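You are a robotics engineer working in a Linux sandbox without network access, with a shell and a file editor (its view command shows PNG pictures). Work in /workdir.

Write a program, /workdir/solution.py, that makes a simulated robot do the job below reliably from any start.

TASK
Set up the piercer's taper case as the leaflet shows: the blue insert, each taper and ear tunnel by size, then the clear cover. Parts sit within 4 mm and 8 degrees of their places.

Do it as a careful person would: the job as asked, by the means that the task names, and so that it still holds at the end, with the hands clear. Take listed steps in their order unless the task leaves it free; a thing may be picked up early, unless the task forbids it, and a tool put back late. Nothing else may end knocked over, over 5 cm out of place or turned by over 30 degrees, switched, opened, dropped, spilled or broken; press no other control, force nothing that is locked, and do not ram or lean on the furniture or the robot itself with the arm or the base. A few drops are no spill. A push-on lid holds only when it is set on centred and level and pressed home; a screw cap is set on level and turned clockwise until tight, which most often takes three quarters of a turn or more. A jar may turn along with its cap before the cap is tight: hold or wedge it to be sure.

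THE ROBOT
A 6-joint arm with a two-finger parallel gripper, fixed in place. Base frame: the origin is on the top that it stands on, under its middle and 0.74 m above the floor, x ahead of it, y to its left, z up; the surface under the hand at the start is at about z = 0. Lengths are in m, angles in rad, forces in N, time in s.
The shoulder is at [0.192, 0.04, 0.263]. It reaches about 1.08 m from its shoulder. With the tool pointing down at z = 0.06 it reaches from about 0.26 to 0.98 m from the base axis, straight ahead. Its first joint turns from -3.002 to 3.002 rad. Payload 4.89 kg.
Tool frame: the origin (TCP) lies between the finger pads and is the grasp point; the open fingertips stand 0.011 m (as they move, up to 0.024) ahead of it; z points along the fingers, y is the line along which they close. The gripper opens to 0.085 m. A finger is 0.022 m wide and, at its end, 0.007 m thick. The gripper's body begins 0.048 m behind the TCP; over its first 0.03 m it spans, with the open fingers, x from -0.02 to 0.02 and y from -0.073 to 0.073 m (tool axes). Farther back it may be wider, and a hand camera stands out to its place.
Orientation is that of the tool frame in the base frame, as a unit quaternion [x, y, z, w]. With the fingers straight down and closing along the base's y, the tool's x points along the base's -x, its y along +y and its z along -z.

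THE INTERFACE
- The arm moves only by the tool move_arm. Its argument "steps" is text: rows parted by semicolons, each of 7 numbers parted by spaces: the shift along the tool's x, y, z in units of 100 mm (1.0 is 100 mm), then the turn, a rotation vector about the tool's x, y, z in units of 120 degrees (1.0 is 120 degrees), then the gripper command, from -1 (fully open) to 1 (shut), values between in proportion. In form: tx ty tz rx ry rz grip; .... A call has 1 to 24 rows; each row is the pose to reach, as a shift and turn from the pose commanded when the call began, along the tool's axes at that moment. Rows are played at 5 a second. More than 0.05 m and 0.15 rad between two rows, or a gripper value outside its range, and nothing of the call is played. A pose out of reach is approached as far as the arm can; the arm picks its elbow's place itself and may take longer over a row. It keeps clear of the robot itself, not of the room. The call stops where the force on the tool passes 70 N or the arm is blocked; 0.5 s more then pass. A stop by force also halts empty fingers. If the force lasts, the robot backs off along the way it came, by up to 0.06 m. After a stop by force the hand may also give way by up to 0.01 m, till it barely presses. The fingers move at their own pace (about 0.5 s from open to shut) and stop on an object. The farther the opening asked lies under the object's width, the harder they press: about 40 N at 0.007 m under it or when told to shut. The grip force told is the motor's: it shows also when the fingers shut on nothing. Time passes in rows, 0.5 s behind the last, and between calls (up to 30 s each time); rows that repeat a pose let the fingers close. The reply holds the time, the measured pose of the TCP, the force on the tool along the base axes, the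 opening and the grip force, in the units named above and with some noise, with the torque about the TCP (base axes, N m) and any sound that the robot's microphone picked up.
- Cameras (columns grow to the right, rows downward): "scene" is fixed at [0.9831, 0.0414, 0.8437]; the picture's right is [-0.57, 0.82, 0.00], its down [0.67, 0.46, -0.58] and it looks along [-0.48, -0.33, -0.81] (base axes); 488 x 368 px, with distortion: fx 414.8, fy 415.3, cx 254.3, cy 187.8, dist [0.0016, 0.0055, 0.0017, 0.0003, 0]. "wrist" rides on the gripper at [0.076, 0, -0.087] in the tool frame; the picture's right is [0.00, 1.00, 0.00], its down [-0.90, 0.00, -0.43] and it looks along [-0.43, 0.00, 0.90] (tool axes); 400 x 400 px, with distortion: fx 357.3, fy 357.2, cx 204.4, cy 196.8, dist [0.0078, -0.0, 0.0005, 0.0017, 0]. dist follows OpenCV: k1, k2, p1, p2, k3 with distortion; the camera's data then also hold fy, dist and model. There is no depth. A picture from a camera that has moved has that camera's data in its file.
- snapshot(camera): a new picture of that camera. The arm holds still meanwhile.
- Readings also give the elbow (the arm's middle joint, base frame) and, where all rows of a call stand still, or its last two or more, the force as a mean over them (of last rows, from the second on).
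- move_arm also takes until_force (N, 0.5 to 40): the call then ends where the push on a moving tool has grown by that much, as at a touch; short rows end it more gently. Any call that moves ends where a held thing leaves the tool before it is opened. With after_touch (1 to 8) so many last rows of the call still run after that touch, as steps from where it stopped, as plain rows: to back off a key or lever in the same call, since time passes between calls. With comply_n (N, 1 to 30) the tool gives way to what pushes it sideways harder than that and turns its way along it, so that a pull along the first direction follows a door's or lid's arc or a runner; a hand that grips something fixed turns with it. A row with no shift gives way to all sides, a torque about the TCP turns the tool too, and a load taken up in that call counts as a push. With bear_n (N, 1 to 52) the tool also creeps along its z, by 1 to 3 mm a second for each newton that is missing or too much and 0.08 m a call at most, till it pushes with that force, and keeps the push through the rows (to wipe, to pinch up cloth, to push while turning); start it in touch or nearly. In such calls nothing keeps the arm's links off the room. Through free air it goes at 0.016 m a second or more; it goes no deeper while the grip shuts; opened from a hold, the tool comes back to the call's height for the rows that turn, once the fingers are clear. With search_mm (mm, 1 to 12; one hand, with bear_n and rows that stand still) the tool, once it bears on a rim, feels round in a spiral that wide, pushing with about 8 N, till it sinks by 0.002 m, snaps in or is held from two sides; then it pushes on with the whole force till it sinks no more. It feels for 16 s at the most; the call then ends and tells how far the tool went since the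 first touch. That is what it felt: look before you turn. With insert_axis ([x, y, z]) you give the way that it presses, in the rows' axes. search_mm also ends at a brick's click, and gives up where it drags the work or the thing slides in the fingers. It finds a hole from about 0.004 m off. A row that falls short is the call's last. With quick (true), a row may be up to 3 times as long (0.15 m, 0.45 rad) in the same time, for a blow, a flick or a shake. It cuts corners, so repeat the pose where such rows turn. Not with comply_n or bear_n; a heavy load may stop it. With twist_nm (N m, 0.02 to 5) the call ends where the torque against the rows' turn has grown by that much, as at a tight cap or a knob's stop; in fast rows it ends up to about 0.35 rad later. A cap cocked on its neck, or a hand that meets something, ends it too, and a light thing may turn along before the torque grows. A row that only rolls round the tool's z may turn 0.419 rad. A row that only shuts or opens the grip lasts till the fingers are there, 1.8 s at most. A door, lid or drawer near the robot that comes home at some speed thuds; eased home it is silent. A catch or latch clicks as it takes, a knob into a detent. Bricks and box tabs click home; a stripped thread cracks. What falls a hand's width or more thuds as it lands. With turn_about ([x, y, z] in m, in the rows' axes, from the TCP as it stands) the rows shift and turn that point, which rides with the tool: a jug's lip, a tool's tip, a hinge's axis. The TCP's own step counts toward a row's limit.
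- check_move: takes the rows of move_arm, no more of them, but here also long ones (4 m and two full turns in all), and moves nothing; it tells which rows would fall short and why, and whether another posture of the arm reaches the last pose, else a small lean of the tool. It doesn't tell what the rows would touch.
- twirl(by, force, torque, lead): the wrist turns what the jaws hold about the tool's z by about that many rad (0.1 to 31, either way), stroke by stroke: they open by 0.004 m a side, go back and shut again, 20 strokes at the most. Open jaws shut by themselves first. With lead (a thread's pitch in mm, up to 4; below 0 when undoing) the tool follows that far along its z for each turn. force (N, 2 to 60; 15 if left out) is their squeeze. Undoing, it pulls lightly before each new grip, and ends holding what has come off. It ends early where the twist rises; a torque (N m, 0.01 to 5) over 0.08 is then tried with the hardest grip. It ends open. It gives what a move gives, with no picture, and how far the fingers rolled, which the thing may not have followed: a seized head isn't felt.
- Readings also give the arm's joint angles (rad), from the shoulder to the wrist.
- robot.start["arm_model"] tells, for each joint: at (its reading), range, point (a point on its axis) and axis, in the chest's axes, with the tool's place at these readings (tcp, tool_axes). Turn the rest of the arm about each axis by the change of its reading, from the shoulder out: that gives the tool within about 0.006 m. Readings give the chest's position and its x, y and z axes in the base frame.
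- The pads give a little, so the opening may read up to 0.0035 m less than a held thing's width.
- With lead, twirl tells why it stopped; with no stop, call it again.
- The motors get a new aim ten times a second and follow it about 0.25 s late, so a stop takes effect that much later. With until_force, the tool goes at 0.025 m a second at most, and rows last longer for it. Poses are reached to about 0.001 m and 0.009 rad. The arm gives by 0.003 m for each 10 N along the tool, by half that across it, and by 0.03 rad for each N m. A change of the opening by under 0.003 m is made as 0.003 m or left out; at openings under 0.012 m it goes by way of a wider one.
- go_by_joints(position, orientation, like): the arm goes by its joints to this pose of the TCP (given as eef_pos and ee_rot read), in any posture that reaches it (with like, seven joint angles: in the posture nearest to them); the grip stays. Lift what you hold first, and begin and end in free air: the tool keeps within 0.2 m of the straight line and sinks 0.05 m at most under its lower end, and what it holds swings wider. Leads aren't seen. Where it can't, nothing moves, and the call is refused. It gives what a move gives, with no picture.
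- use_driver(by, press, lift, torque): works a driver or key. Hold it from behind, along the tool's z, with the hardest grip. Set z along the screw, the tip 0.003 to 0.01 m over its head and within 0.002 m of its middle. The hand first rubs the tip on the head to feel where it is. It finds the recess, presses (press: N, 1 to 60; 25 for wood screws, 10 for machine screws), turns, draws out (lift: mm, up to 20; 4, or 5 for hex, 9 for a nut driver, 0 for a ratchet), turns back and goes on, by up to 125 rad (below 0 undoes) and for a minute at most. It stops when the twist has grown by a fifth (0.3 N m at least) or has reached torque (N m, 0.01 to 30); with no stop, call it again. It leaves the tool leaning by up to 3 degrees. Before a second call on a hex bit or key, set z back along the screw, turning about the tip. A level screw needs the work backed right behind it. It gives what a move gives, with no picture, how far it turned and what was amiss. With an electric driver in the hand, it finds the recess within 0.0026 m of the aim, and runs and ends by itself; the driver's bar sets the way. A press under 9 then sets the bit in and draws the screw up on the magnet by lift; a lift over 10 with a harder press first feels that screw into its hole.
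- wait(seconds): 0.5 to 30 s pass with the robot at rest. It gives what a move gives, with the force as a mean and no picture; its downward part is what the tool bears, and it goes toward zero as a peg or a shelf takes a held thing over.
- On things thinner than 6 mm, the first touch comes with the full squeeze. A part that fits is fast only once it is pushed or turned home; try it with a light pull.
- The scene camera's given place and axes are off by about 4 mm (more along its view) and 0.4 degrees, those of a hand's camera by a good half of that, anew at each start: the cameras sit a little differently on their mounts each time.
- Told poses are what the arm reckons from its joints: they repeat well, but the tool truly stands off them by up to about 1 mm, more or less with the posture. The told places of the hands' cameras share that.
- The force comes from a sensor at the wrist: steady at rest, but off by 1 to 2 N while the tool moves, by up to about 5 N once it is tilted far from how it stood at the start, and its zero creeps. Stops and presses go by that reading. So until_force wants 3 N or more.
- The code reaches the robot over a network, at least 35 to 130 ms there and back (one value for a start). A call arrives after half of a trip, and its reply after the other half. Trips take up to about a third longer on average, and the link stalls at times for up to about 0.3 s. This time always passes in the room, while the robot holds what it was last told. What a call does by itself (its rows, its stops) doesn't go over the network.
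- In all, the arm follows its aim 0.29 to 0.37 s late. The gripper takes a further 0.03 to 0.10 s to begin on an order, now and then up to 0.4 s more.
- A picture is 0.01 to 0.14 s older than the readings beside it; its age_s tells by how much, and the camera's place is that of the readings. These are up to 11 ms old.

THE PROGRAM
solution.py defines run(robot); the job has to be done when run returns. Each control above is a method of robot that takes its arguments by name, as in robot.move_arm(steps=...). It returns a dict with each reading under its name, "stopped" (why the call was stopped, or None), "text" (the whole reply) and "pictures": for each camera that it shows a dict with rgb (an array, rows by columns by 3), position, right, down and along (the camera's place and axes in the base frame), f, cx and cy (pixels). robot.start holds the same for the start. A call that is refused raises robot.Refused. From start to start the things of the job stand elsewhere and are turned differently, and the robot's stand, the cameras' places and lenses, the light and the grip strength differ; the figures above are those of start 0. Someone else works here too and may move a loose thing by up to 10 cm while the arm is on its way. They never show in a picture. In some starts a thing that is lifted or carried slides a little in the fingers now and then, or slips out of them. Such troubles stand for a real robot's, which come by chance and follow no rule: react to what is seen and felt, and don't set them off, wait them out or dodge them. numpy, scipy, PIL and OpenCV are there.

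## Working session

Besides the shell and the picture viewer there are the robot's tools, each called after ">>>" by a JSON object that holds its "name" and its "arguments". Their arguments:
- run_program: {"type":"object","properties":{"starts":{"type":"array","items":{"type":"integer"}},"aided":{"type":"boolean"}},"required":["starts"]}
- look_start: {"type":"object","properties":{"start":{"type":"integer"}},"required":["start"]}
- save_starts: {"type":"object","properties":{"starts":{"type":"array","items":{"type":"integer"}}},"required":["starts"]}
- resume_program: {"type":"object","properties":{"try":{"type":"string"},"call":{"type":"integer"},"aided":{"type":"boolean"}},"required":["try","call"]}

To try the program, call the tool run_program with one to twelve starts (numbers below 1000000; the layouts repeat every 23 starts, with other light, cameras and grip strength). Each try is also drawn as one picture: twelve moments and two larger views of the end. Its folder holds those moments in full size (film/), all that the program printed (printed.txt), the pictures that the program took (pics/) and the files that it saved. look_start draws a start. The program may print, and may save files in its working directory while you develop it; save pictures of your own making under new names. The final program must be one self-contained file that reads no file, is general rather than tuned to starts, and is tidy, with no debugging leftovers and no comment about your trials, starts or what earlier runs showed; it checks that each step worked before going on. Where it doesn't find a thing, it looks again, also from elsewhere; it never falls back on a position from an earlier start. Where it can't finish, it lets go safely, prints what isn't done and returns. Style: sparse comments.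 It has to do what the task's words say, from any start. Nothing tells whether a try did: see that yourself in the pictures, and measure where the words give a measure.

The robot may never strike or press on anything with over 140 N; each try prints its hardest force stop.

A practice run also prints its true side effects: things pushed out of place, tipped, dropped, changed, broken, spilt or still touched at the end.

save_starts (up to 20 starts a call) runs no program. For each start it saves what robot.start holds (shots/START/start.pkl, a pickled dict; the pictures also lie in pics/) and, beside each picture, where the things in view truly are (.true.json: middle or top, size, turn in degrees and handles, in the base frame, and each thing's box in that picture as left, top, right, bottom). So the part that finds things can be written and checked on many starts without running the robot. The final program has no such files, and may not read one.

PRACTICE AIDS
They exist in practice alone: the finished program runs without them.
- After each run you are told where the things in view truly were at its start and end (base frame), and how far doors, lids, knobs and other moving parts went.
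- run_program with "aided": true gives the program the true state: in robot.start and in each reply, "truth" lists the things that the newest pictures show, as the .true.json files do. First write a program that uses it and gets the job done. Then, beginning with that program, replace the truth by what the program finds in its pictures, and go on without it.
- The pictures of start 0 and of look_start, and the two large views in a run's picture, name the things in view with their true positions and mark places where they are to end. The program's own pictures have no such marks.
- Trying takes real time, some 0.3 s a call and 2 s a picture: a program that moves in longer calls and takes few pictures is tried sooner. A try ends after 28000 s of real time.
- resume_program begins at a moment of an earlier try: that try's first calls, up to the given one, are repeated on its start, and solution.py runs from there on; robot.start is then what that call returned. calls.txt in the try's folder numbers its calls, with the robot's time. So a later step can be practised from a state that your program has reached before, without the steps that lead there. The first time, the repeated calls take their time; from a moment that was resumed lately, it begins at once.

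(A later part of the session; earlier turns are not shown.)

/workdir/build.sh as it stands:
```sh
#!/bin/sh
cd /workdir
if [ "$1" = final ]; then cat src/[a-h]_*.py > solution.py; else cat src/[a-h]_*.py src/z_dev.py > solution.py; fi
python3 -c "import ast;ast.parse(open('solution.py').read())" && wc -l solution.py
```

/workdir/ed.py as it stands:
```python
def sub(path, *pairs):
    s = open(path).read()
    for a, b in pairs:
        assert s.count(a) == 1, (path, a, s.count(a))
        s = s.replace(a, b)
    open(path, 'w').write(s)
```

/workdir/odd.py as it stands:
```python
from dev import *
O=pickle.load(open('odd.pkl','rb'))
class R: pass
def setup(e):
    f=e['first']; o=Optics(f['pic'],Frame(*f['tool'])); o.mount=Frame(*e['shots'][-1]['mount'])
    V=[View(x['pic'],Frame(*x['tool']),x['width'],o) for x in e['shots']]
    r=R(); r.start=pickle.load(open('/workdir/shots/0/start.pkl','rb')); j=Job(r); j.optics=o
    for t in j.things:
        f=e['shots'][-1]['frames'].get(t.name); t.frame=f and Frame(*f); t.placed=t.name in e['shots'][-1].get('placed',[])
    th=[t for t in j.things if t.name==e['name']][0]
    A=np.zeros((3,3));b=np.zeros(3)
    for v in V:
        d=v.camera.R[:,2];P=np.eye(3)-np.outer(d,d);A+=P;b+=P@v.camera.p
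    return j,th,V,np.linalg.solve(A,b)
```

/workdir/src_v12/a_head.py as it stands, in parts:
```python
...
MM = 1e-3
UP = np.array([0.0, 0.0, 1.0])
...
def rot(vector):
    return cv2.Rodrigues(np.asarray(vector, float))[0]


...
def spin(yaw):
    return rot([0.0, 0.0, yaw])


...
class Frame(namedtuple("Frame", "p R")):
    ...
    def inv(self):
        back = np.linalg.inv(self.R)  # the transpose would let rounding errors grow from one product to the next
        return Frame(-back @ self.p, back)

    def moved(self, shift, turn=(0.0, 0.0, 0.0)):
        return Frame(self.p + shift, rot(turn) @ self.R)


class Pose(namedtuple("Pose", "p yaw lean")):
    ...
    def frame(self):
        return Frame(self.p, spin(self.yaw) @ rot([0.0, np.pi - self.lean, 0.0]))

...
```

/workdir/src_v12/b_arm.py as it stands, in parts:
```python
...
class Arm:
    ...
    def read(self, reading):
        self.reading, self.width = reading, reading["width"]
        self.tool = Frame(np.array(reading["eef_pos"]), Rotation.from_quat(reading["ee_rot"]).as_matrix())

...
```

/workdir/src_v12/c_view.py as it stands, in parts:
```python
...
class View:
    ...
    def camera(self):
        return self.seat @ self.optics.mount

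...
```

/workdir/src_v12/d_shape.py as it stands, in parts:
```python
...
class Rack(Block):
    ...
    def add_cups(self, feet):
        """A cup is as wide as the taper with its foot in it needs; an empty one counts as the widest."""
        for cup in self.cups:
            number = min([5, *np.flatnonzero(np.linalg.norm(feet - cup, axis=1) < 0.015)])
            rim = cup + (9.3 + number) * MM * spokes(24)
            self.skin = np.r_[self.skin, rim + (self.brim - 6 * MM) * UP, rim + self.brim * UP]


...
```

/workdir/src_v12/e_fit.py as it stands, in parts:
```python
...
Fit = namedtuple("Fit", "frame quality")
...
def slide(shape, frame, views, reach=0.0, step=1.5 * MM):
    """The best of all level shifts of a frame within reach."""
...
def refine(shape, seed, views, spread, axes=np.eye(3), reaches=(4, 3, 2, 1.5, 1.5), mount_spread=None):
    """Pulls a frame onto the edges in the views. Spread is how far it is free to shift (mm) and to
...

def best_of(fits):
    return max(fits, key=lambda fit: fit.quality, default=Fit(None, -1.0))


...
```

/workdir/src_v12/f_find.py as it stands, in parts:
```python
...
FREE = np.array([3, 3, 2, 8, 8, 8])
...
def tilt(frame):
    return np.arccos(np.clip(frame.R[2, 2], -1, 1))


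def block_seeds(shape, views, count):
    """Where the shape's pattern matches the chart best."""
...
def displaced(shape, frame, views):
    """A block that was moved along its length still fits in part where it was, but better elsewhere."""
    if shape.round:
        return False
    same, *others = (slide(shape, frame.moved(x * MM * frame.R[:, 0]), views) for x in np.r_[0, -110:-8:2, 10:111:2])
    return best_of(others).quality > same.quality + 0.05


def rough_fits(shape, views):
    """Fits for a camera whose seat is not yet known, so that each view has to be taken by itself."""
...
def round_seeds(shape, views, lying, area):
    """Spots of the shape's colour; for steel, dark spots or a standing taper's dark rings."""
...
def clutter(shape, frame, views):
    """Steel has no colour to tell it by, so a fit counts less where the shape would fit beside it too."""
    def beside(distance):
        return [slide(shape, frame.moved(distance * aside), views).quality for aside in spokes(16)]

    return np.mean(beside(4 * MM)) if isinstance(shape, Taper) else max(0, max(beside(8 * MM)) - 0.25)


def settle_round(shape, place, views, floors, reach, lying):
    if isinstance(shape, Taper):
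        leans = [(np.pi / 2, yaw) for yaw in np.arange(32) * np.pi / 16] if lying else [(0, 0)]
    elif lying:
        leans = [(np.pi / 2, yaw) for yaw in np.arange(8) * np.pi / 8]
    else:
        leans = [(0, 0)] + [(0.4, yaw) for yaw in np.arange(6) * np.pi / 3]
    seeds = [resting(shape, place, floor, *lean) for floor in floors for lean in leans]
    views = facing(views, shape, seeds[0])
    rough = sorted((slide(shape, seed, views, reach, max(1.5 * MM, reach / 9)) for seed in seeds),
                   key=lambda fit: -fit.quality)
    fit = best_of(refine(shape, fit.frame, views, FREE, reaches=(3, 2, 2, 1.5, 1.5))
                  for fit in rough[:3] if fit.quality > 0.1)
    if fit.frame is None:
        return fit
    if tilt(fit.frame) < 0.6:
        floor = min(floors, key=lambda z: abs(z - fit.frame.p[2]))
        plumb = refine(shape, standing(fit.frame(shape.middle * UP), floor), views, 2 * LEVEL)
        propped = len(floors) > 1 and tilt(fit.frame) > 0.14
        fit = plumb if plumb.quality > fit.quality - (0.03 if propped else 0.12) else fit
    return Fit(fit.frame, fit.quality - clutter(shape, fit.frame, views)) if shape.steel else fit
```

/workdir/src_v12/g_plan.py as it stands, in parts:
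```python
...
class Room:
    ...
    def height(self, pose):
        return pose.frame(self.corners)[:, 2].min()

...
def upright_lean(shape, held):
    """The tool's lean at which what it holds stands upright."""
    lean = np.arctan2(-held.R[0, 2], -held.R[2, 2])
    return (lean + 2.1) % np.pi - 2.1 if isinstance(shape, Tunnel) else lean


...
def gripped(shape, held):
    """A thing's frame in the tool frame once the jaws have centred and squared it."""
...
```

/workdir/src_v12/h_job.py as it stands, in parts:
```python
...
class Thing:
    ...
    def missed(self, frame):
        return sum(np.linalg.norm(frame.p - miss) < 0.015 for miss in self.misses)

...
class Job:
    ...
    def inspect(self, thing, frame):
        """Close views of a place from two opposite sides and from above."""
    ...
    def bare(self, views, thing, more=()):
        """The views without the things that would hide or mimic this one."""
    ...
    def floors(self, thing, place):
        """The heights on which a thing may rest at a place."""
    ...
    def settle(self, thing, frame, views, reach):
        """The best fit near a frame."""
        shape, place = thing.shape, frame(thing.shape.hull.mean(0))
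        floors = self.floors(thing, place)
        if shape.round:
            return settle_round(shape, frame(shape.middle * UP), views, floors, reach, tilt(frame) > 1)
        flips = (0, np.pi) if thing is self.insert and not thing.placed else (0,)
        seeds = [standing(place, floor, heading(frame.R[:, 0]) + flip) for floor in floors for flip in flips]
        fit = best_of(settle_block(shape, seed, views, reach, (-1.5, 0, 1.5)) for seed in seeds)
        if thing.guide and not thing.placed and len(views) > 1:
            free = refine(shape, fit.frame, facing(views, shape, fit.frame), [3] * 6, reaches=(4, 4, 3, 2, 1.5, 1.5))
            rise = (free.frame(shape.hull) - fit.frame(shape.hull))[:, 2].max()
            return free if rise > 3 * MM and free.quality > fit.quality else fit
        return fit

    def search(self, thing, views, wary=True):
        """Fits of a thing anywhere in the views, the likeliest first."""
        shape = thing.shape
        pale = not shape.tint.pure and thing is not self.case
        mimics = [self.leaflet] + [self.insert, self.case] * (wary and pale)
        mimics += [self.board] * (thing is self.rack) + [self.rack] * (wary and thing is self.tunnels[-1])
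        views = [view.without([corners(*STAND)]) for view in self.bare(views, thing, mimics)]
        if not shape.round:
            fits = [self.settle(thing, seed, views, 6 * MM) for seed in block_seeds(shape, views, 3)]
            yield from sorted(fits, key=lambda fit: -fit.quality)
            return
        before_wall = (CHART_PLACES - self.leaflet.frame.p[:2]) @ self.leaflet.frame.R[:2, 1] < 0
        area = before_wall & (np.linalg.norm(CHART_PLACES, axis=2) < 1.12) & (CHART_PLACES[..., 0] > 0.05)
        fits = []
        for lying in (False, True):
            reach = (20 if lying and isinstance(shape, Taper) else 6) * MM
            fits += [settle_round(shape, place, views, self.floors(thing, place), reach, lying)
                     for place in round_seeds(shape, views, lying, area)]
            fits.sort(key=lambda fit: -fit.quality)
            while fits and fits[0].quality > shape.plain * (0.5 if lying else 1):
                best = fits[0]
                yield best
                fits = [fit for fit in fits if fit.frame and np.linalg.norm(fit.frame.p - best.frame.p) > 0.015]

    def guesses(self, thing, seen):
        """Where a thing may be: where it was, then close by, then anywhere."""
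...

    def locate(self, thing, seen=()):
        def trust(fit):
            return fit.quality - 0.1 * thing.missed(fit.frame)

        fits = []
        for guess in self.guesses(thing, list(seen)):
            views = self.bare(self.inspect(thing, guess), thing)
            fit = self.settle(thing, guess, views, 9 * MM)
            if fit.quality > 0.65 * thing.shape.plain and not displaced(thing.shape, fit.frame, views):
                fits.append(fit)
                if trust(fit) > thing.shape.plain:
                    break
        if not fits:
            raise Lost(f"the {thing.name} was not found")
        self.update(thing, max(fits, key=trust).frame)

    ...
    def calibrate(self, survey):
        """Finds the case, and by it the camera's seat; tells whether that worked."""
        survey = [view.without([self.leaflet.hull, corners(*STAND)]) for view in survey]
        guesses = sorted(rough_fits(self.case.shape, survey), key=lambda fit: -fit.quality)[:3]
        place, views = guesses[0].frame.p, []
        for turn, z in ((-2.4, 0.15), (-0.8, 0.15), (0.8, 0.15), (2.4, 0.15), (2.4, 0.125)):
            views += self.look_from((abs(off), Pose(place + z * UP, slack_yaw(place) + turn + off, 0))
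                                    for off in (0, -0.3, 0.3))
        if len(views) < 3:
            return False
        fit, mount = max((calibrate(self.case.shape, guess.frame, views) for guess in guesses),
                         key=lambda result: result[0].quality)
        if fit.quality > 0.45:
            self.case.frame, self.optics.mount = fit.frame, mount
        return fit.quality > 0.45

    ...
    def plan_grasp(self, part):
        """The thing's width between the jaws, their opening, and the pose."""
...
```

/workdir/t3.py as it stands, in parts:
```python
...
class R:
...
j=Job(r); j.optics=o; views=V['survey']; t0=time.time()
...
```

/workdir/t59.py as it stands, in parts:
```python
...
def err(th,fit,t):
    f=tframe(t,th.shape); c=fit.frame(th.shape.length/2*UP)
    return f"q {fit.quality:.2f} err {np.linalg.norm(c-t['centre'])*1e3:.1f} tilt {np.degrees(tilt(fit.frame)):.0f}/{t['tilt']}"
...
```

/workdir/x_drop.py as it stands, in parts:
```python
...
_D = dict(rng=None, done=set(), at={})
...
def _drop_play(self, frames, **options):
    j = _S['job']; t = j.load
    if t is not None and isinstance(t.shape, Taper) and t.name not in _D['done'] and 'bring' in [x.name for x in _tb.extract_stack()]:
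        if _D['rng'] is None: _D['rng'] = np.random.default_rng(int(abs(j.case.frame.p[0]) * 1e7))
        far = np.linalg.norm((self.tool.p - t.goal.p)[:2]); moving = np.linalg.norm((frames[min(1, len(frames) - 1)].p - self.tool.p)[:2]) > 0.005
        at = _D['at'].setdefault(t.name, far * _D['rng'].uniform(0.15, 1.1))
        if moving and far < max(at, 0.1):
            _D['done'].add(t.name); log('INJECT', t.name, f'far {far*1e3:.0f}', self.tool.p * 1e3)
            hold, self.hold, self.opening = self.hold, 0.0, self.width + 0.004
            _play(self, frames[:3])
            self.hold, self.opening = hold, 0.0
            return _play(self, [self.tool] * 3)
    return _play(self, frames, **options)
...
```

```bash
cd /workdir && python3 - <<'E'
from ed import sub
sub('src/e_fit.py',('''def best_of(fits):
    return max(fits, key=lambda fit: fit.quality, default=Fit(None, -1.0))
''','''def ranked(fits):
    return sorted(fits, key=lambda fit: -fit.quality)


def best_of(fits):
    return max(fits, key=lambda fit: fit.quality, default=Fit(None, -1.0))
'''))
sub('src/f_find.py',
('def settle_round(shape, place, views, floors, reach, lying):','def settle_round(shape, place, views, floors, reach, lying, guesses=()):'),
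('''    rough = sorted((slide(shape, seed, views, reach, max(1.5 * MM, reach / 9)) for seed in seeds),
                   key=lambda fit: -fit.quality)
''','''    rough = ranked(slide(shape, seed, views, reach, max(1.5 * MM, reach / 9)) for seed in [*seeds, *guesses])
'''),
('''    return Fit(fit.frame, fit.quality - clutter(shape, fit.frame, views)) if shape.steel else fit
''','''    return Fit(fit.frame, fit.quality - clutter(shape, fit.frame, views)) if shape.steel else fit


def settle_fallen(shape, place, views):
    """The best fit of a taper that may lie anywhere near a place, propped at any slant and height."""
    turns = [spin(yaw) @ rot([0, lean, 0]) for lean in np.arange(0, 1.9, 0.26)
             for yaw in np.arange(0, 2 * np.pi, 0.22 / (np.sin(lean) + 1e-3))]
    seeds = [Frame(np.r_[place[:2], 0.02] - shape.middle * R[:, 2], R) for R in turns]
    fits = []
    for view in views:
        for fit in ranked(slide(shape, seed, [view], 0.05, 2 * MM) for seed in seeds)[:6]:
            ray = view.camera.p - fit.frame(shape.middle * UP)
            rough = best_of(slide(shape, fit.frame.moved(z * MM * ray / ray[2]), views) for z in range(-14, 26, 2))
            fits.append(refine(shape, rough.frame, views, FREE))
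    # The rings also fit one ring along, or end for end.
    twins = [Frame(z * MM * UP, rot([0, turn, 0])) for z, turn in ((0, 0), (8, 0), (-8, 0), (49, np.pi))]
    return best_of(refine(shape, fit.frame @ twin, views, FREE) for fit in ranked(fits)[:2] for twin in twins)
'''))
sub('src/h_job.py',
('return settle_round(shape, frame(shape.middle * UP), views, floors, reach, tilt(frame) > 1)','return settle_round(shape, frame(shape.middle * UP), views, floors, reach, tilt(frame) > 1, [frame])'),
('''            fits = [self.settle(thing, seed, views, 6 * MM) for seed in block_seeds(shape, views, 3)]
            yield from sorted(fits, key=lambda fit: -fit.quality)
''','''            yield from ranked(self.settle(thing, seed, views, 6 * MM) for seed in block_seeds(shape, views, 3))
'''),
('''            fits += [settle_round(shape, place, views, self.floors(thing, place), reach, lying)
                     for place in round_seeds(shape, views, lying, area)]
            fits.sort(key=lambda fit: -fit.quality)
''','''            fits = ranked(fits + [settle_round(shape, place, views, self.floors(thing, place), reach, lying)
                                  for place in round_seeds(shape, views, lying, area)])
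'''),
('''        guesses = sorted(rough_fits(self.case.shape, survey), key=lambda fit: -fit.quality)[:3]''','''        guesses = ranked(rough_fits(self.case.shape, survey))[:3]'''),
('''    def locate(self, thing, seen=()):
        def trust(fit):
            return fit.quality - 0.1 * thing.missed(fit.frame)

        fits = []
        for guess in self.guesses(thing, list(seen)):
            views = self.bare(self.inspect(thing, guess), thing)
            fit = self.settle(thing, guess, views, 9 * MM)
            if fit.quality > 0.65 * thing.shape.plain and not displaced(thing.shape, fit.frame, views):
                fits.append(fit)
                if trust(fit) > thing.shape.plain:
                    break
''','''    def examine(self, thing, guess):
        views = self.bare(self.inspect(thing, guess), thing)
        return self.settle(thing, guess, views, 9 * MM), views

    def locate(self, thing, seen=()):
        def trust(fit):
            return fit.quality - 0.1 * thing.missed(fit.frame)

        shape, fits = thing.shape, []
        for guess in self.guesses(thing, list(seen)):
            fit, views = self.examine(thing, guess)
            if isinstance(shape, Taper) and (trust(fit) < shape.plain or tilt(fit.frame) > 0.1):
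                fallen = settle_fallen(shape, guess(shape.middle * UP), views)
                if fallen.quality > 0.45:
                    fit, views = self.examine(thing, fallen.frame)
            if fit.quality > 0.65 * shape.plain and not displaced(shape, fit.frame, views):
                fits.append(fit)
                if trust(fit) > shape.plain:
                    break
'''))
E
grep -n "def missed" -A2 src/h_job.py
```

```text
35:    def missed(self, frame):
36-        return sum(np.linalg.norm(frame.p - miss) < 0.015 for miss in self.misses)
37-
```

```bash
cd /workdir && python3 - <<'E'
from ed import sub
sub('src/h_job.py',('(trust(fit) < shape.plain or tilt','(fit.quality < shape.plain or tilt'))
E
cat > t63.py <<'E'
from odd import *
from t59 import err
for i in map(int,sys.argv[1:]):
    e=O[i]; j,th,V,tg=setup(e); t=e['truth']; t0=time.time()
    B=j.bare(V,th); fit=settle_fallen(th.shape,tg,B)
    s=f"{i} {e['name']} {e['q']} {err(th,fit,t)}"
    if fit.quality>.45:
        f2=j.settle(th,fit.frame,B,9*MM); s+=' | '+err(th,f2,t); th.frame=f2.frame
        if j.rack.frame is not None: j.rack.shape.add_cups(np.zeros((6,3)))
        try:
            j.arm.read(dict(j.arm.reading)); w,o,g=j.plan_grasp(th); st=(th.frame.inv()(g.p))[2]
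            s+=f' grasp open +{(o-w)*1e3:.0f} lean {np.degrees(g.lean):.0f} station {st*1e3:.0f} upright {np.degrees(upright_lean(th.shape,gripped(th.shape,g.frame.inv()@th.frame))):.0f}'
        except Trouble as x: s+=' '+str(x)
    print(s,f"{time.time()-t0:.0f}s",flush=True)
E
export OMP_NUM_THREADS=1 OPENBLAS_NUM_THREADS=1; python3 t63.py 66 68 75 80 88 97 107 109 112 113 140 142 157 166 > o1.txt 2>&1 &
python3 t63.py 196 202 209 223 224 228 231 233 237 240 214 204 212 218 > o2.txt 2>&1; wait; cat o1.txt o2.txt
```

```text
66 12 mm taper -1.0 q 0.65 err 0.9 tilt 13/12 | q 0.65 err 0.9 tilt 13/12 grasp open +11 lean 0 station 41 upright -13 9s
68 12 mm taper -1.0 q 0.65 err 0.8 tilt 12/12 | q 0.64 err 0.7 tilt 12/12 grasp open +11 lean 0 station 41 upright -12 9s
75 20 mm taper 0.05 q 0.63 err 1.4 tilt 92/92 | q 0.62 err 1.4 tilt 91/92 grasp open +11 lean 5 station 9 upright -86 11s
80 10 mm taper -1.0 q 0.64 err 1.1 tilt 107/104 | q 0.64 err 1.1 tilt 107/104 grasp open +11 lean 35 station 35 upright -72 11s
88 16 mm taper 0.21 q 0.68 err 0.4 tilt 15/15 | q 0.65 err 0.4 tilt 15/15 grasp open +11 lean 0 station 41 upright -15 11s
97 18 mm taper -1.0 q 0.63 err 0.8 tilt 15/16 | q 0.63 err 0.8 tilt 15/16 grasp open +11 lean 0 station 41 upright -15 10s
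107 20 mm taper 0.58 q 0.60 err 0.3 tilt 100/99 | q 0.58 err 0.3 tilt 100/99 grasp open +11 lean 35 station 29 upright -65 11s
109 20 mm taper 0.18 q 0.75 err 0.5 tilt 40/39 | q 0.60 err 1.0 tilt 38/39 grasp open +11 lean 0 station 30 upright 38 13s
112 20 mm taper 0.13 q 0.70 err 0.4 tilt 38/39 | q 0.60 err 0.4 tilt 38/39 grasp open +11 lean 0 station 22 upright 38 14s
113 20 mm taper 0.12 q 0.39 err 311.8 tilt 14/39 12s
140 20 mm taper 0.09 q 0.39 err 312.0 tilt 13/39 12s
142 20 mm taper 0.06 q 0.39 err 312.1 tilt 13/39 12s
157 20 mm taper 0.04 q 0.62 err 0.7 tilt 100/99 | q 0.59 err 0.7 tilt 100/99 grasp open +11 lean 5 station 6 upright -95 16s
166 14 mm taper -1.0 q 0.57 err 1.0 tilt 106/105 | q 0.57 err 1.1 tilt 106/105 grasp open +11 lean 30 station 21 upright -76 12s
196 18 mm taper -1.0 q 0.56 err 2.2 tilt 82/78 | q 0.56 err 2.1 tilt 82/78 grasp open +11 lean 0 station 27 upright -82 11s
202 10 mm taper -1.0 q 0.67 err 1.0 tilt 81/80 | q 0.67 err 1.2 tilt 81/80 grasp open +11 lean 25 station 32 upright -56 10s
209 12 mm taper -1.0 q 0.74 err 0.8 tilt 74/74 | q 0.74 err 0.8 tilt 74/74 grasp open +11 lean 25 station 30 upright -49 10s
223 20 mm taper 0.09 q 0.60 err 0.7 tilt 73/76 | q 0.51 err 0.7 tilt 73/76 grasp open +11 lean 15 station 33 upright -58 12s
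224 20 mm taper 0.02 q 0.24 err 303.4 tilt 158/76 10s
228 20 mm taper 0.15 q 0.44 err 22.6 tilt 90/76 11s
231 20 mm taper 0.06 q 0.70 err 1.1 tilt 77/76 | q 0.63 err 1.1 tilt 77/76 grasp open +11 lean 25 station 17 upright -52 13s
233 12 mm taper -1.0 q 0.55 err 0.5 tilt 13/14 | q 0.54 err 0.6 tilt 13/14 grasp open +11 lean 0 station 41 upright -13 11s
237 16 mm taper -1.0 q 0.69 err 0.4 tilt 14/15 | q 0.67 err 0.4 tilt 14/15 grasp open +11 lean 0 station 41 upright -14 11s
240 16 mm taper -1.0 q 0.74 err 1.4 tilt 70/74 | q 0.74 err 1.4 tilt 70/74 grasp open +11 lean -35 station 28 upright 35 11s
214 10 mm taper -1.0 q 0.39 err 1.5 tilt 2/0 10s
204 12 mm taper -1.0 q 0.72 err 1.0 tilt 0/0 | q 0.69 err 0.9 tilt 0/0 grasp open +11 lean 0 station 41 upright 0 11s
212 20 mm taper -1.0 q 0.60 err 0.5 tilt 1/0 | q 0.59 err 0.4 tilt 0/0 grasp open +11 lean 0 station 41 upright 0 13s
218 14 mm taper -1.0 q 0.55 err 1.6 tilt 1/0 | q 0.58 err 1.0 tilt 0/0 grasp open +11 lean 15 station 43 upright 15 11s
```

```bash
cd /workdir && python3 - <<'E'
from ed import sub
sub('x_drop.py',("at = _D['at'].setdefault(t.name, far * _D['rng'].uniform(0.15, 1.1))","at = _D['at'].setdefault(t.name, _D['rng'].uniform(0.035, 0.11) if _D['rng'].random() < 0.7 else far * _D['rng'].uniform(0.8, 1.1))"),("far < max(at, 0.1)","far < max(at, 0.04)"))
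E
./build.sh && cat x_drop.py >> solution.py && awk 'length>120' src/[a-h]_*.py
```

```text
1765 solution.py
```

>>> {"name": "run_program", "arguments": {"starts": [219,220,221,222,223,224], "aided": true}}

```text
start 219: the program ran to its end; ended at 1280 s after 674 calls; force stops 0; side effects: none; picture: runs/049_start219/film.png
truly, at the start (base frame, m): taper case middle [0.521, -0.085, 0.007], turned -106.0 degrees; taper insert middle [0.501, -0.294, 0.008], turned -171.0 degrees; taper middle [0.76, -0.251, 0.041], turned -170.0 degrees; ear tunnel middle [0.27, -0.262, 0.014], turned -19.0 degrees; taper middle [0.715, -0.318, 0.042], turned -170.0 degrees; ear tunnel middle [0.398, -0.041, 0.008], turned -96.0 degrees; taper middle [0.825, -0.298, 0.044], turned -170.0 degrees; ear tunnel middle [0.125, -0.276, 0.008], turned -7.0 degrees; taper middle [0.815, -0.241, 0.045], turned -170.0 degrees; ear tunnel middle [0.236, -0.284, 0.014], turned -164.0 degrees; taper middle [0.77, -0.308, 0.047], turned -170.0 degrees; ear tunnel middle [0.339, -0.253, 0.014], turned -164.0 degrees; taper middle [0.678, -0.058, 0.042], turned -126.0 degrees; case cover middle [0.294, -0.452, 0.058], turned -88.0 degrees
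truly, at the end (base frame, m): taper case middle [0.512, -0.084, 0.007], turned -103.0 degrees; taper insert middle [0.534, -0.089, 0.012], turned -103.0 degrees; taper middle [0.554, -0.004, 0.039], turned -68.0 degrees; taper middle [0.547, -0.035, 0.04], turned -117.0 degrees; ear tunnel middle [0.398, -0.041, 0.008], turned -96.0 degrees; taper middle [0.538, -0.068, 0.042], turned 98.0 degrees; taper middle [0.531, -0.102, 0.043], turned -38.0 degrees; taper middle [0.523, -0.137, 0.045], turned -67.0 degrees; ear tunnel middle [0.339, -0.253, 0.014], turned -164.0 degrees; taper middle [0.514, -0.173, 0.046], turned -52.0 degrees; ear tunnel middle [0.273, -0.069, 0.008], turned 176.0 degrees; case cover middle [0.294, -0.452, 0.058], turned -88.0 degrees; drip board middle [0.28, -0.243, 0.003], turned -164.0 degrees; drying rack middle [0.76, -0.274, 0.009], turned -171.0 degrees; leaflet middle [0.663, -0.496, 0.133], turned -173.0 degrees
Trying again, as the load slipped.
Trying again, as the load slipped.
Trying again, as the load slipped.
Trying again, as the load slipped.
Trying again, as the load slipped.
Trying again, as the load slipped.
Stopped: 'tapers done'.
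Not in place: 10 mm ear tunnel, 12 mm ear tunnel, 14 mm ear tunnel, 16 mm ear tunnel, 18 mm ear tunnel, 20 mm ear tunnel, cover

start 220: the program ran to its end; ended at 1206 s after 606 calls; force stops 0; side effects: none; picture: runs/049_start220/film.png
truly, at the start (base frame, m): taper case middle [0.616, -0.19, 0.007], turned 179.0 degrees; taper insert middle [0.651, -0.339, 0.008], turned -26.0 degrees; taper middle [0.877, -0.246, 0.041], turned 167.0 degrees; ear tunnel middle [0.334, -0.199, 0.014], turned -52.0 degrees; taper middle [0.809, -0.29, 0.042], turned 167.0 degrees; ear tunnel middle [0.422, -0.174, 0.014], turned 76.0 degrees; taper middle [0.919, -0.315, 0.044], turned 167.0 degrees; ear tunnel middle [0.274, -0.279, 0.008], turned 167.0 degrees; taper middle [0.932, -0.259, 0.045], turned 167.0 degrees; ear tunnel middle [0.301, -0.184, 0.014], turned 64.0 degrees; taper middle [0.864, -0.303, 0.047], turned 167.0 degrees; ear tunnel middle [0.458, -0.204, 0.012], turned 152.0 degrees; taper middle [0.751, -0.031, 0.042], turned -7.0 degrees; ear tunnel middle [0.35, -0.127, 0.014], turned 12.0 degrees; case cover middle [0.341, -0.39, 0.058], turned -166.0 degrees; drip board middle [0.377, -0.173, 0.003], turned 165.0 degrees
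truly, at the end (base frame, m): taper case middle [0.615, -0.19, 0.007], turned 179.0 degrees; taper insert middle [0.616, -0.212, 0.012], turned 179.0 degrees; taper middle [0.704, -0.215, 0.039], turned 36.0 degrees; taper middle [0.671, -0.213, 0.04], turned -1.0 degrees; ear tunnel middle [0.422, -0.174, 0.014], turned 76.0 degrees; taper middle [0.637, -0.212, 0.042], turned -114.0 degrees; taper middle [0.603, -0.212, 0.043], turned 86.0 degrees; ear tunnel middle [0.301, -0.184, 0.014], turned 64.0 degrees; taper middle [0.567, -0.211, 0.045], turned 22.0 degrees; ear tunnel middle [0.458, -0.204, 0.012], turned 152.0 degrees; taper middle [0.53, -0.21, 0.046], turned -108.0 degrees; case cover middle [0.341, -0.39, 0.058], turned -166.0 degrees; drip board middle [0.377, -0.173, 0.003], turned 165.0 degrees; drying rack middle [0.857, -0.276, 0.009], turned 165.0 degrees; leaflet middle [0.7, -0.534, 0.133], turned 180.0 degrees
Trying again, as the load slipped.
Trying again, as the load slipped.
Trying again, as the load slipped.
Trying again, as the load slipped.
Trying again, as the load slipped.
Trying again, as the load slipped.
Stopped: 'tapers done'.
Not in place: 10 mm ear tunnel, 12 mm ear tunnel, 14 mm ear tunnel, 16 mm ear tunnel, 18 mm ear tunnel, 20 mm ear tunnel, cover

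start 221: the program ran to its end; ended at 1765 s after 861 calls; force stops 0; side effects: none; picture: runs/049_start221/film.png
truly, at the start (base frame, m): taper case middle [0.579, -0.073, 0.007], turned -65.0 degrees; taper insert middle [0.551, -0.332, 0.008], turned -30.0 degrees; taper middle [0.842, -0.174, 0.041], turned 177.0 degrees; taper middle [0.783, -0.229, 0.042], turned 177.0 degrees; ear tunnel middle [0.435, -0.035, 0.008], turned -107.0 degrees; taper middle [0.894, -0.235, 0.044], turned 177.0 degrees; ear tunnel middle [0.265, -0.061, 0.008], turned -115.0 degrees; taper middle [0.898, -0.178, 0.045], turned 177.0 degrees; ear tunnel middle [0.286, -0.253, 0.014], turned -169.0 degrees; taper middle [0.839, -0.232, 0.047], turned 177.0 degrees; ear tunnel middle [0.403, -0.229, 0.014], turned 144.0 degrees; taper middle [0.74, -0.072, 0.042], turned -96.0 degrees; ear tunnel middle [0.357, -0.02, 0.008], turned 37.0 degrees; case cover middle [0.267, -0.399, 0.058], turned 179.0 degrees; drip board middle [0.334, -0.216, 0.003], turned -169.0 degrees
truly, at the end (base frame, m): taper case middle [0.58, -0.074, 0.007], turned -65.0 degrees; taper insert middle [0.599, -0.064, 0.012], turned -64.0 degrees; taper middle [0.561, 0.015, 0.039], turned 101.0 degrees; ear tunnel middle [0.339, -0.242, 0.014], turned -169.0 degrees; taper middle [0.575, -0.015, 0.04], turned -144.0 degrees; ear tunnel middle [0.435, -0.035, 0.008], turned -107.0 degrees; taper middle [0.59, -0.045, 0.042], turned -55.0 degrees; ear tunnel middle [0.265, -0.061, 0.008], turned -115.0 degrees; taper middle [0.605, -0.076, 0.043], turned -54.0 degrees; taper middle [0.621, -0.108, 0.045], turned 104.0 degrees; ear tunnel middle [0.403, -0.229, 0.014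], turned 144.0 degrees; taper middle [0.637, -0.142, 0.046], turned 37.0 degrees; ear tunnel middle [0.357, -0.02, 0.008], turned 37.0 degrees; case cover middle [0.267, -0.399, 0.058], turned 179.0 degrees; drying rack middle [0.84, -0.203, 0.009], turned 177.0 degrees; drip board middle [0.334, -0.216, 0.003], turned -169.0 degrees
Trying again, as the load slipped.
Trying again, as the load slipped.
Trying again, as the load slipped.
Trying again, as the load slipped.
Trying again, as the load slipped.
Trying again, as the load slipped.
Trying again, as the load slipped.
Trying again, as the load slipped.
Trying again, as the load slipped.
Stopped: 'tapers done'.
Not in place: 10 mm ear tunnel, 12 mm ear tunnel, 14 mm ear tunnel, 16 mm ear tunnel, 18 mm ear tunnel, 20 mm ear tunnel, cover

start 222: the program ran to its end; ended at 1994 s after 901 calls; force stops 0; side effects: none; picture: runs/049_start222/film.png
truly, at the start (base frame, m): taper case middle [0.616, -0.164, 0.007], turned 92.0 degrees; taper insert middle [0.646, -0.329, 0.008], turned 0.0 degrees; taper middle [0.932, -0.189, 0.041], turned 177.0 degrees; ear tunnel middle [0.509, -0.282, 0.008], turned 40.0 degrees; taper middle [0.873, -0.244, 0.042], turned 177.0 degrees; ear tunnel middle [0.497, -0.163, 0.01], turned -23.0 degrees; taper middle [0.984, -0.251, 0.044], turned 177.0 degrees; taper middle [0.988, -0.193, 0.045], turned 177.0 degrees; taper middle [0.929, -0.247, 0.047], turned 177.0 degrees; ear tunnel middle [0.473, -0.211, 0.014], turned -58.0 degrees; taper middle [0.843, -0.126, 0.042], turned 117.0 degrees; ear tunnel middle [0.41, -0.146, 0.012], turned 113.0 degrees; case cover middle [0.443, -0.464, 0.058], turned 93.0 degrees; drip board middle [0.412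, -0.206, 0.003], turned -174.0 degrees
truly, at the end (base frame, m): taper case middle [0.615, -0.162, 0.007], turned 93.0 degrees; taper insert middle [0.594, -0.163, 0.012], turned 93.0 degrees; taper middle [0.598, -0.251, 0.039], turned -54.0 degrees; ear tunnel middle [0.509, -0.282, 0.008], turned 40.0 degrees; taper middle [0.626, -0.22, 0.011], turned -169.0 degrees; ear tunnel middle [0.497, -0.163, 0.01], turned -23.0 degrees; taper middle [0.595, -0.185, 0.042], turned 140.0 degrees; taper middle [0.594, -0.149, 0.043], turned 87.0 degrees; ear tunnel middle [0.385, -0.255, 0.014], turned -93.0 degrees; taper middle [0.592, -0.113, 0.045], turned 93.0 degrees; ear tunnel middle [0.473, -0.211, 0.014], turned -58.0 degrees; taper middle [0.659, -0.156, 0.015], turned 16.0 degrees; ear tunnel middle [0.41, -0.146, 0.012], turned 113.0 degrees; case cover middle [0.443, -0.464, 0.058], turned 93.0 degrees; drip board middle [0.412, -0.206, 0.003], turned -174.0 degrees
Trying again, as the load slipped.
Trying again, as the load slipped.
Trying again, as something is in the way.
Trying again, as something is in the way.
Trying again, as something is in the way.
Trying again, as the load slipped.
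Trying again, as the load slipped.
Trying again, as the load slipped.
Trying again, as the load slipped.
Trying again, as the load slipped.
Trying again, as the load slipped.
Trying again, as the 20 mm taper was not found.
Trying again, as something is in the way.
Trying again, as something is in the way.
Trying again, as something is in the way.
Trying again, as something is in the way.
Trying again, as the 20 mm taper was not found.
Stopped: the 12 mm taper could not be put in.
Not in place: 12 mm taper, 20 mm taper, 10 mm ear tunnel, 12 mm ear tunnel, 14 mm ear tunnel, 16 mm ear tunnel, 18 mm ear tunnel, 20 mm ear tunnel, cover

start 223: the program ran to its end; ended at 1934 s after 940 calls; force stops 0; side effects: none; picture: runs/049_start223/film.png
truly, at the start (base frame, m): taper case middle [0.564, -0.11, 0.007], turned -89.0 degrees; taper insert middle [0.585, -0.341, 0.008], turned 168.0 degrees; taper middle [0.858, -0.295, 0.041], turned 157.0 degrees; ear tunnel middle [0.35, -0.189, 0.014], turned 76.0 degrees; taper middle [0.784, -0.327, 0.042], turned 157.0 degrees; ear tunnel middle [0.383, -0.079, 0.007], turned 0.0 degrees; taper middle [0.887, -0.371, 0.044], turned 157.0 degrees; ear tunnel middle [0.306, -0.272, 0.008], turned -12.0 degrees; taper middle [0.909, -0.317, 0.045], turned 157.0 degrees; ear tunnel middle [0.288, -0.161, 0.014], turned 46.0 degrees; taper middle [0.835, -0.349, 0.047], turned 157.0 degrees; ear tunnel middle [0.415, -0.177, 0.014], turned 176.0 degrees; taper middle [0.733, -0.122, 0.042], turned 28.0 degrees; ear tunnel middle [0.351, -0.088, 0.013], turned -149.0 degrees; case cover middle [0.309, -0.367, 0.058], turned 1.0 degrees; twine reel middle [0.24, -0.56, 0.03], turned 130.0 degrees
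truly, at the end (base frame, m): taper case middle [0.556, -0.11, 0.007], turned -86.0 degrees; taper insert middle [0.579, -0.109, 0.012], turned -86.0 degrees; taper middle [0.573, -0.021, 0.039], turned -78.0 degrees; ear tunnel middle [0.35, -0.189, 0.014], turned 76.0 degrees; taper middle [0.574, -0.053, 0.04], turned -175.0 degrees; ear tunnel middle [0.383, -0.079, 0.007], turned 0.0 degrees; taper middle [0.577, -0.086, 0.042], turned 34.0 degrees; ear tunnel middle [0.306, -0.272, 0.008], turned -12.0 degrees; taper middle [0.579, -0.122, 0.043], turned -120.0 degrees; taper middle [0.582, -0.157, 0.045], turned 84.0 degrees; ear tunnel middle [0.415, -0.177, 0.014], turned 176.0 degrees; taper middle [0.584, -0.195, 0.046], turned 178.0 degrees; ear tunnel middle [0.351, -0.088, 0.013], turned -149.0 degrees; case cover middle [0.254, -0.439, 0.058], turned 2.0 degrees; drip board middle [0.363, -0.146, 0.003], turned 176.0 degrees; drying rack middle [0.846, -0.309, 0.009], turned 157.0 degrees
Trying again, as the load slipped.
Trying again, as the load slipped.
Trying again, as the load slipped.
Trying again, as the load slipped.
Trying again, as the load slipped.
Trying again, as the load slipped.
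Trying again, as the load slipped.
Stopped: 'tapers done'.
Not in place: 10 mm ear tunnel, 12 mm ear tunnel, 14 mm ear tunnel, 16 mm ear tunnel, 18 mm ear tunnel, 20 mm ear tunnel, cover

start 224: the program ran to its end; ended at 1893 s after 1023 calls; force stops 0; side effects: none; picture: runs/049_start224/film.png
truly, at the start (base frame, m): taper case middle [0.645, -0.21, 0.007], turned 171.0 degrees; taper insert middle [0.641, -0.356, 0.008], turned -177.0 degrees; taper middle [0.923, -0.178, 0.041], turned 148.0 degrees; ear tunnel middle [0.41, -0.228, 0.014], turned -180.0 degrees; taper middle [0.845, -0.197, 0.042], turned 148.0 degrees; ear tunnel middle [0.47, -0.092, 0.008], turned -87.0 degrees; taper middle [0.939, -0.257, 0.044], turned 148.0 degrees; ear tunnel middle [0.353, -0.058, 0.008], turned -98.0 degrees; taper middle [0.97, -0.208, 0.045], turned 148.0 degrees; ear tunnel middle [0.3, -0.175, 0.008], turned 57.0 degrees; taper middle [0.892, -0.227, 0.047], turned 148.0 degrees; ear tunnel middle [0.463, -0.263, 0.011], turned -122.0 degrees; taper middle [0.857, -0.131, 0.048], turned 23.0 degrees; ear tunnel middle [0.393, -0.035, 0.008], turned 21.0 degrees; case cover middle [0.399, -0.403, 0.058], turned 178.0 degrees
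truly, at the end (base frame, m): taper case middle [0.642, -0.248, 0.007], turned 175.0 degrees; taper insert middle [0.641, -0.27, 0.012], turned 175.0 degrees; taper middle [0.728, -0.277, 0.039], turned -16.0 degrees; ear tunnel middle [0.41, -0.228, 0.014], turned -180.0 degrees; taper middle [0.696, -0.274, 0.04], turned -12.0 degrees; ear tunnel middle [0.47, -0.092, 0.008], turned -87.0 degrees; taper middle [0.662, -0.271, 0.042], turned -4.0 degrees; ear tunnel middle [0.353, -0.058, 0.008], turned -98.0 degrees; taper middle [0.627, -0.269, 0.043], turned 89.0 degrees; ear tunnel middle [0.3, -0.175, 0.008], turned 57.0 degrees; taper middle [0.592, -0.265, 0.045], turned 119.0 degrees; ear tunnel middle [0.463, -0.263, 0.011], turned -122.0 degrees; taper middle [0.555, -0.262, 0.046], turned 40.0 degrees; ear tunnel middle [0.393, -0.035, 0.008], turned 21.0 degrees; case cover middle [0.399, -0.403, 0.058], turned 178.0 degrees; drip board middle [0.41, -0.201, 0.003], turned -180.0 degrees
Trying again, as the load slipped.
Trying again, as the load slipped.
Trying again, as the load slipped.
Trying again, as the load slipped.
Trying again, as the load slipped.
Trying again, as the 16 mm taper was not gripped.
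Trying again, as the 16 mm taper was not gripped.
Trying again, as the load slipped.
Trying again, as the load slipped.
Trying again, as the load slipped.
Trying again, as the load slipped.
Stopped: 'tapers done'.
Not in place: 10 mm ear tunnel, 12 mm ear tunnel, 14 mm ear tunnel, 16 mm ear tunnel, 18 mm ear tunnel, 20 mm ear tunnel, cover
```

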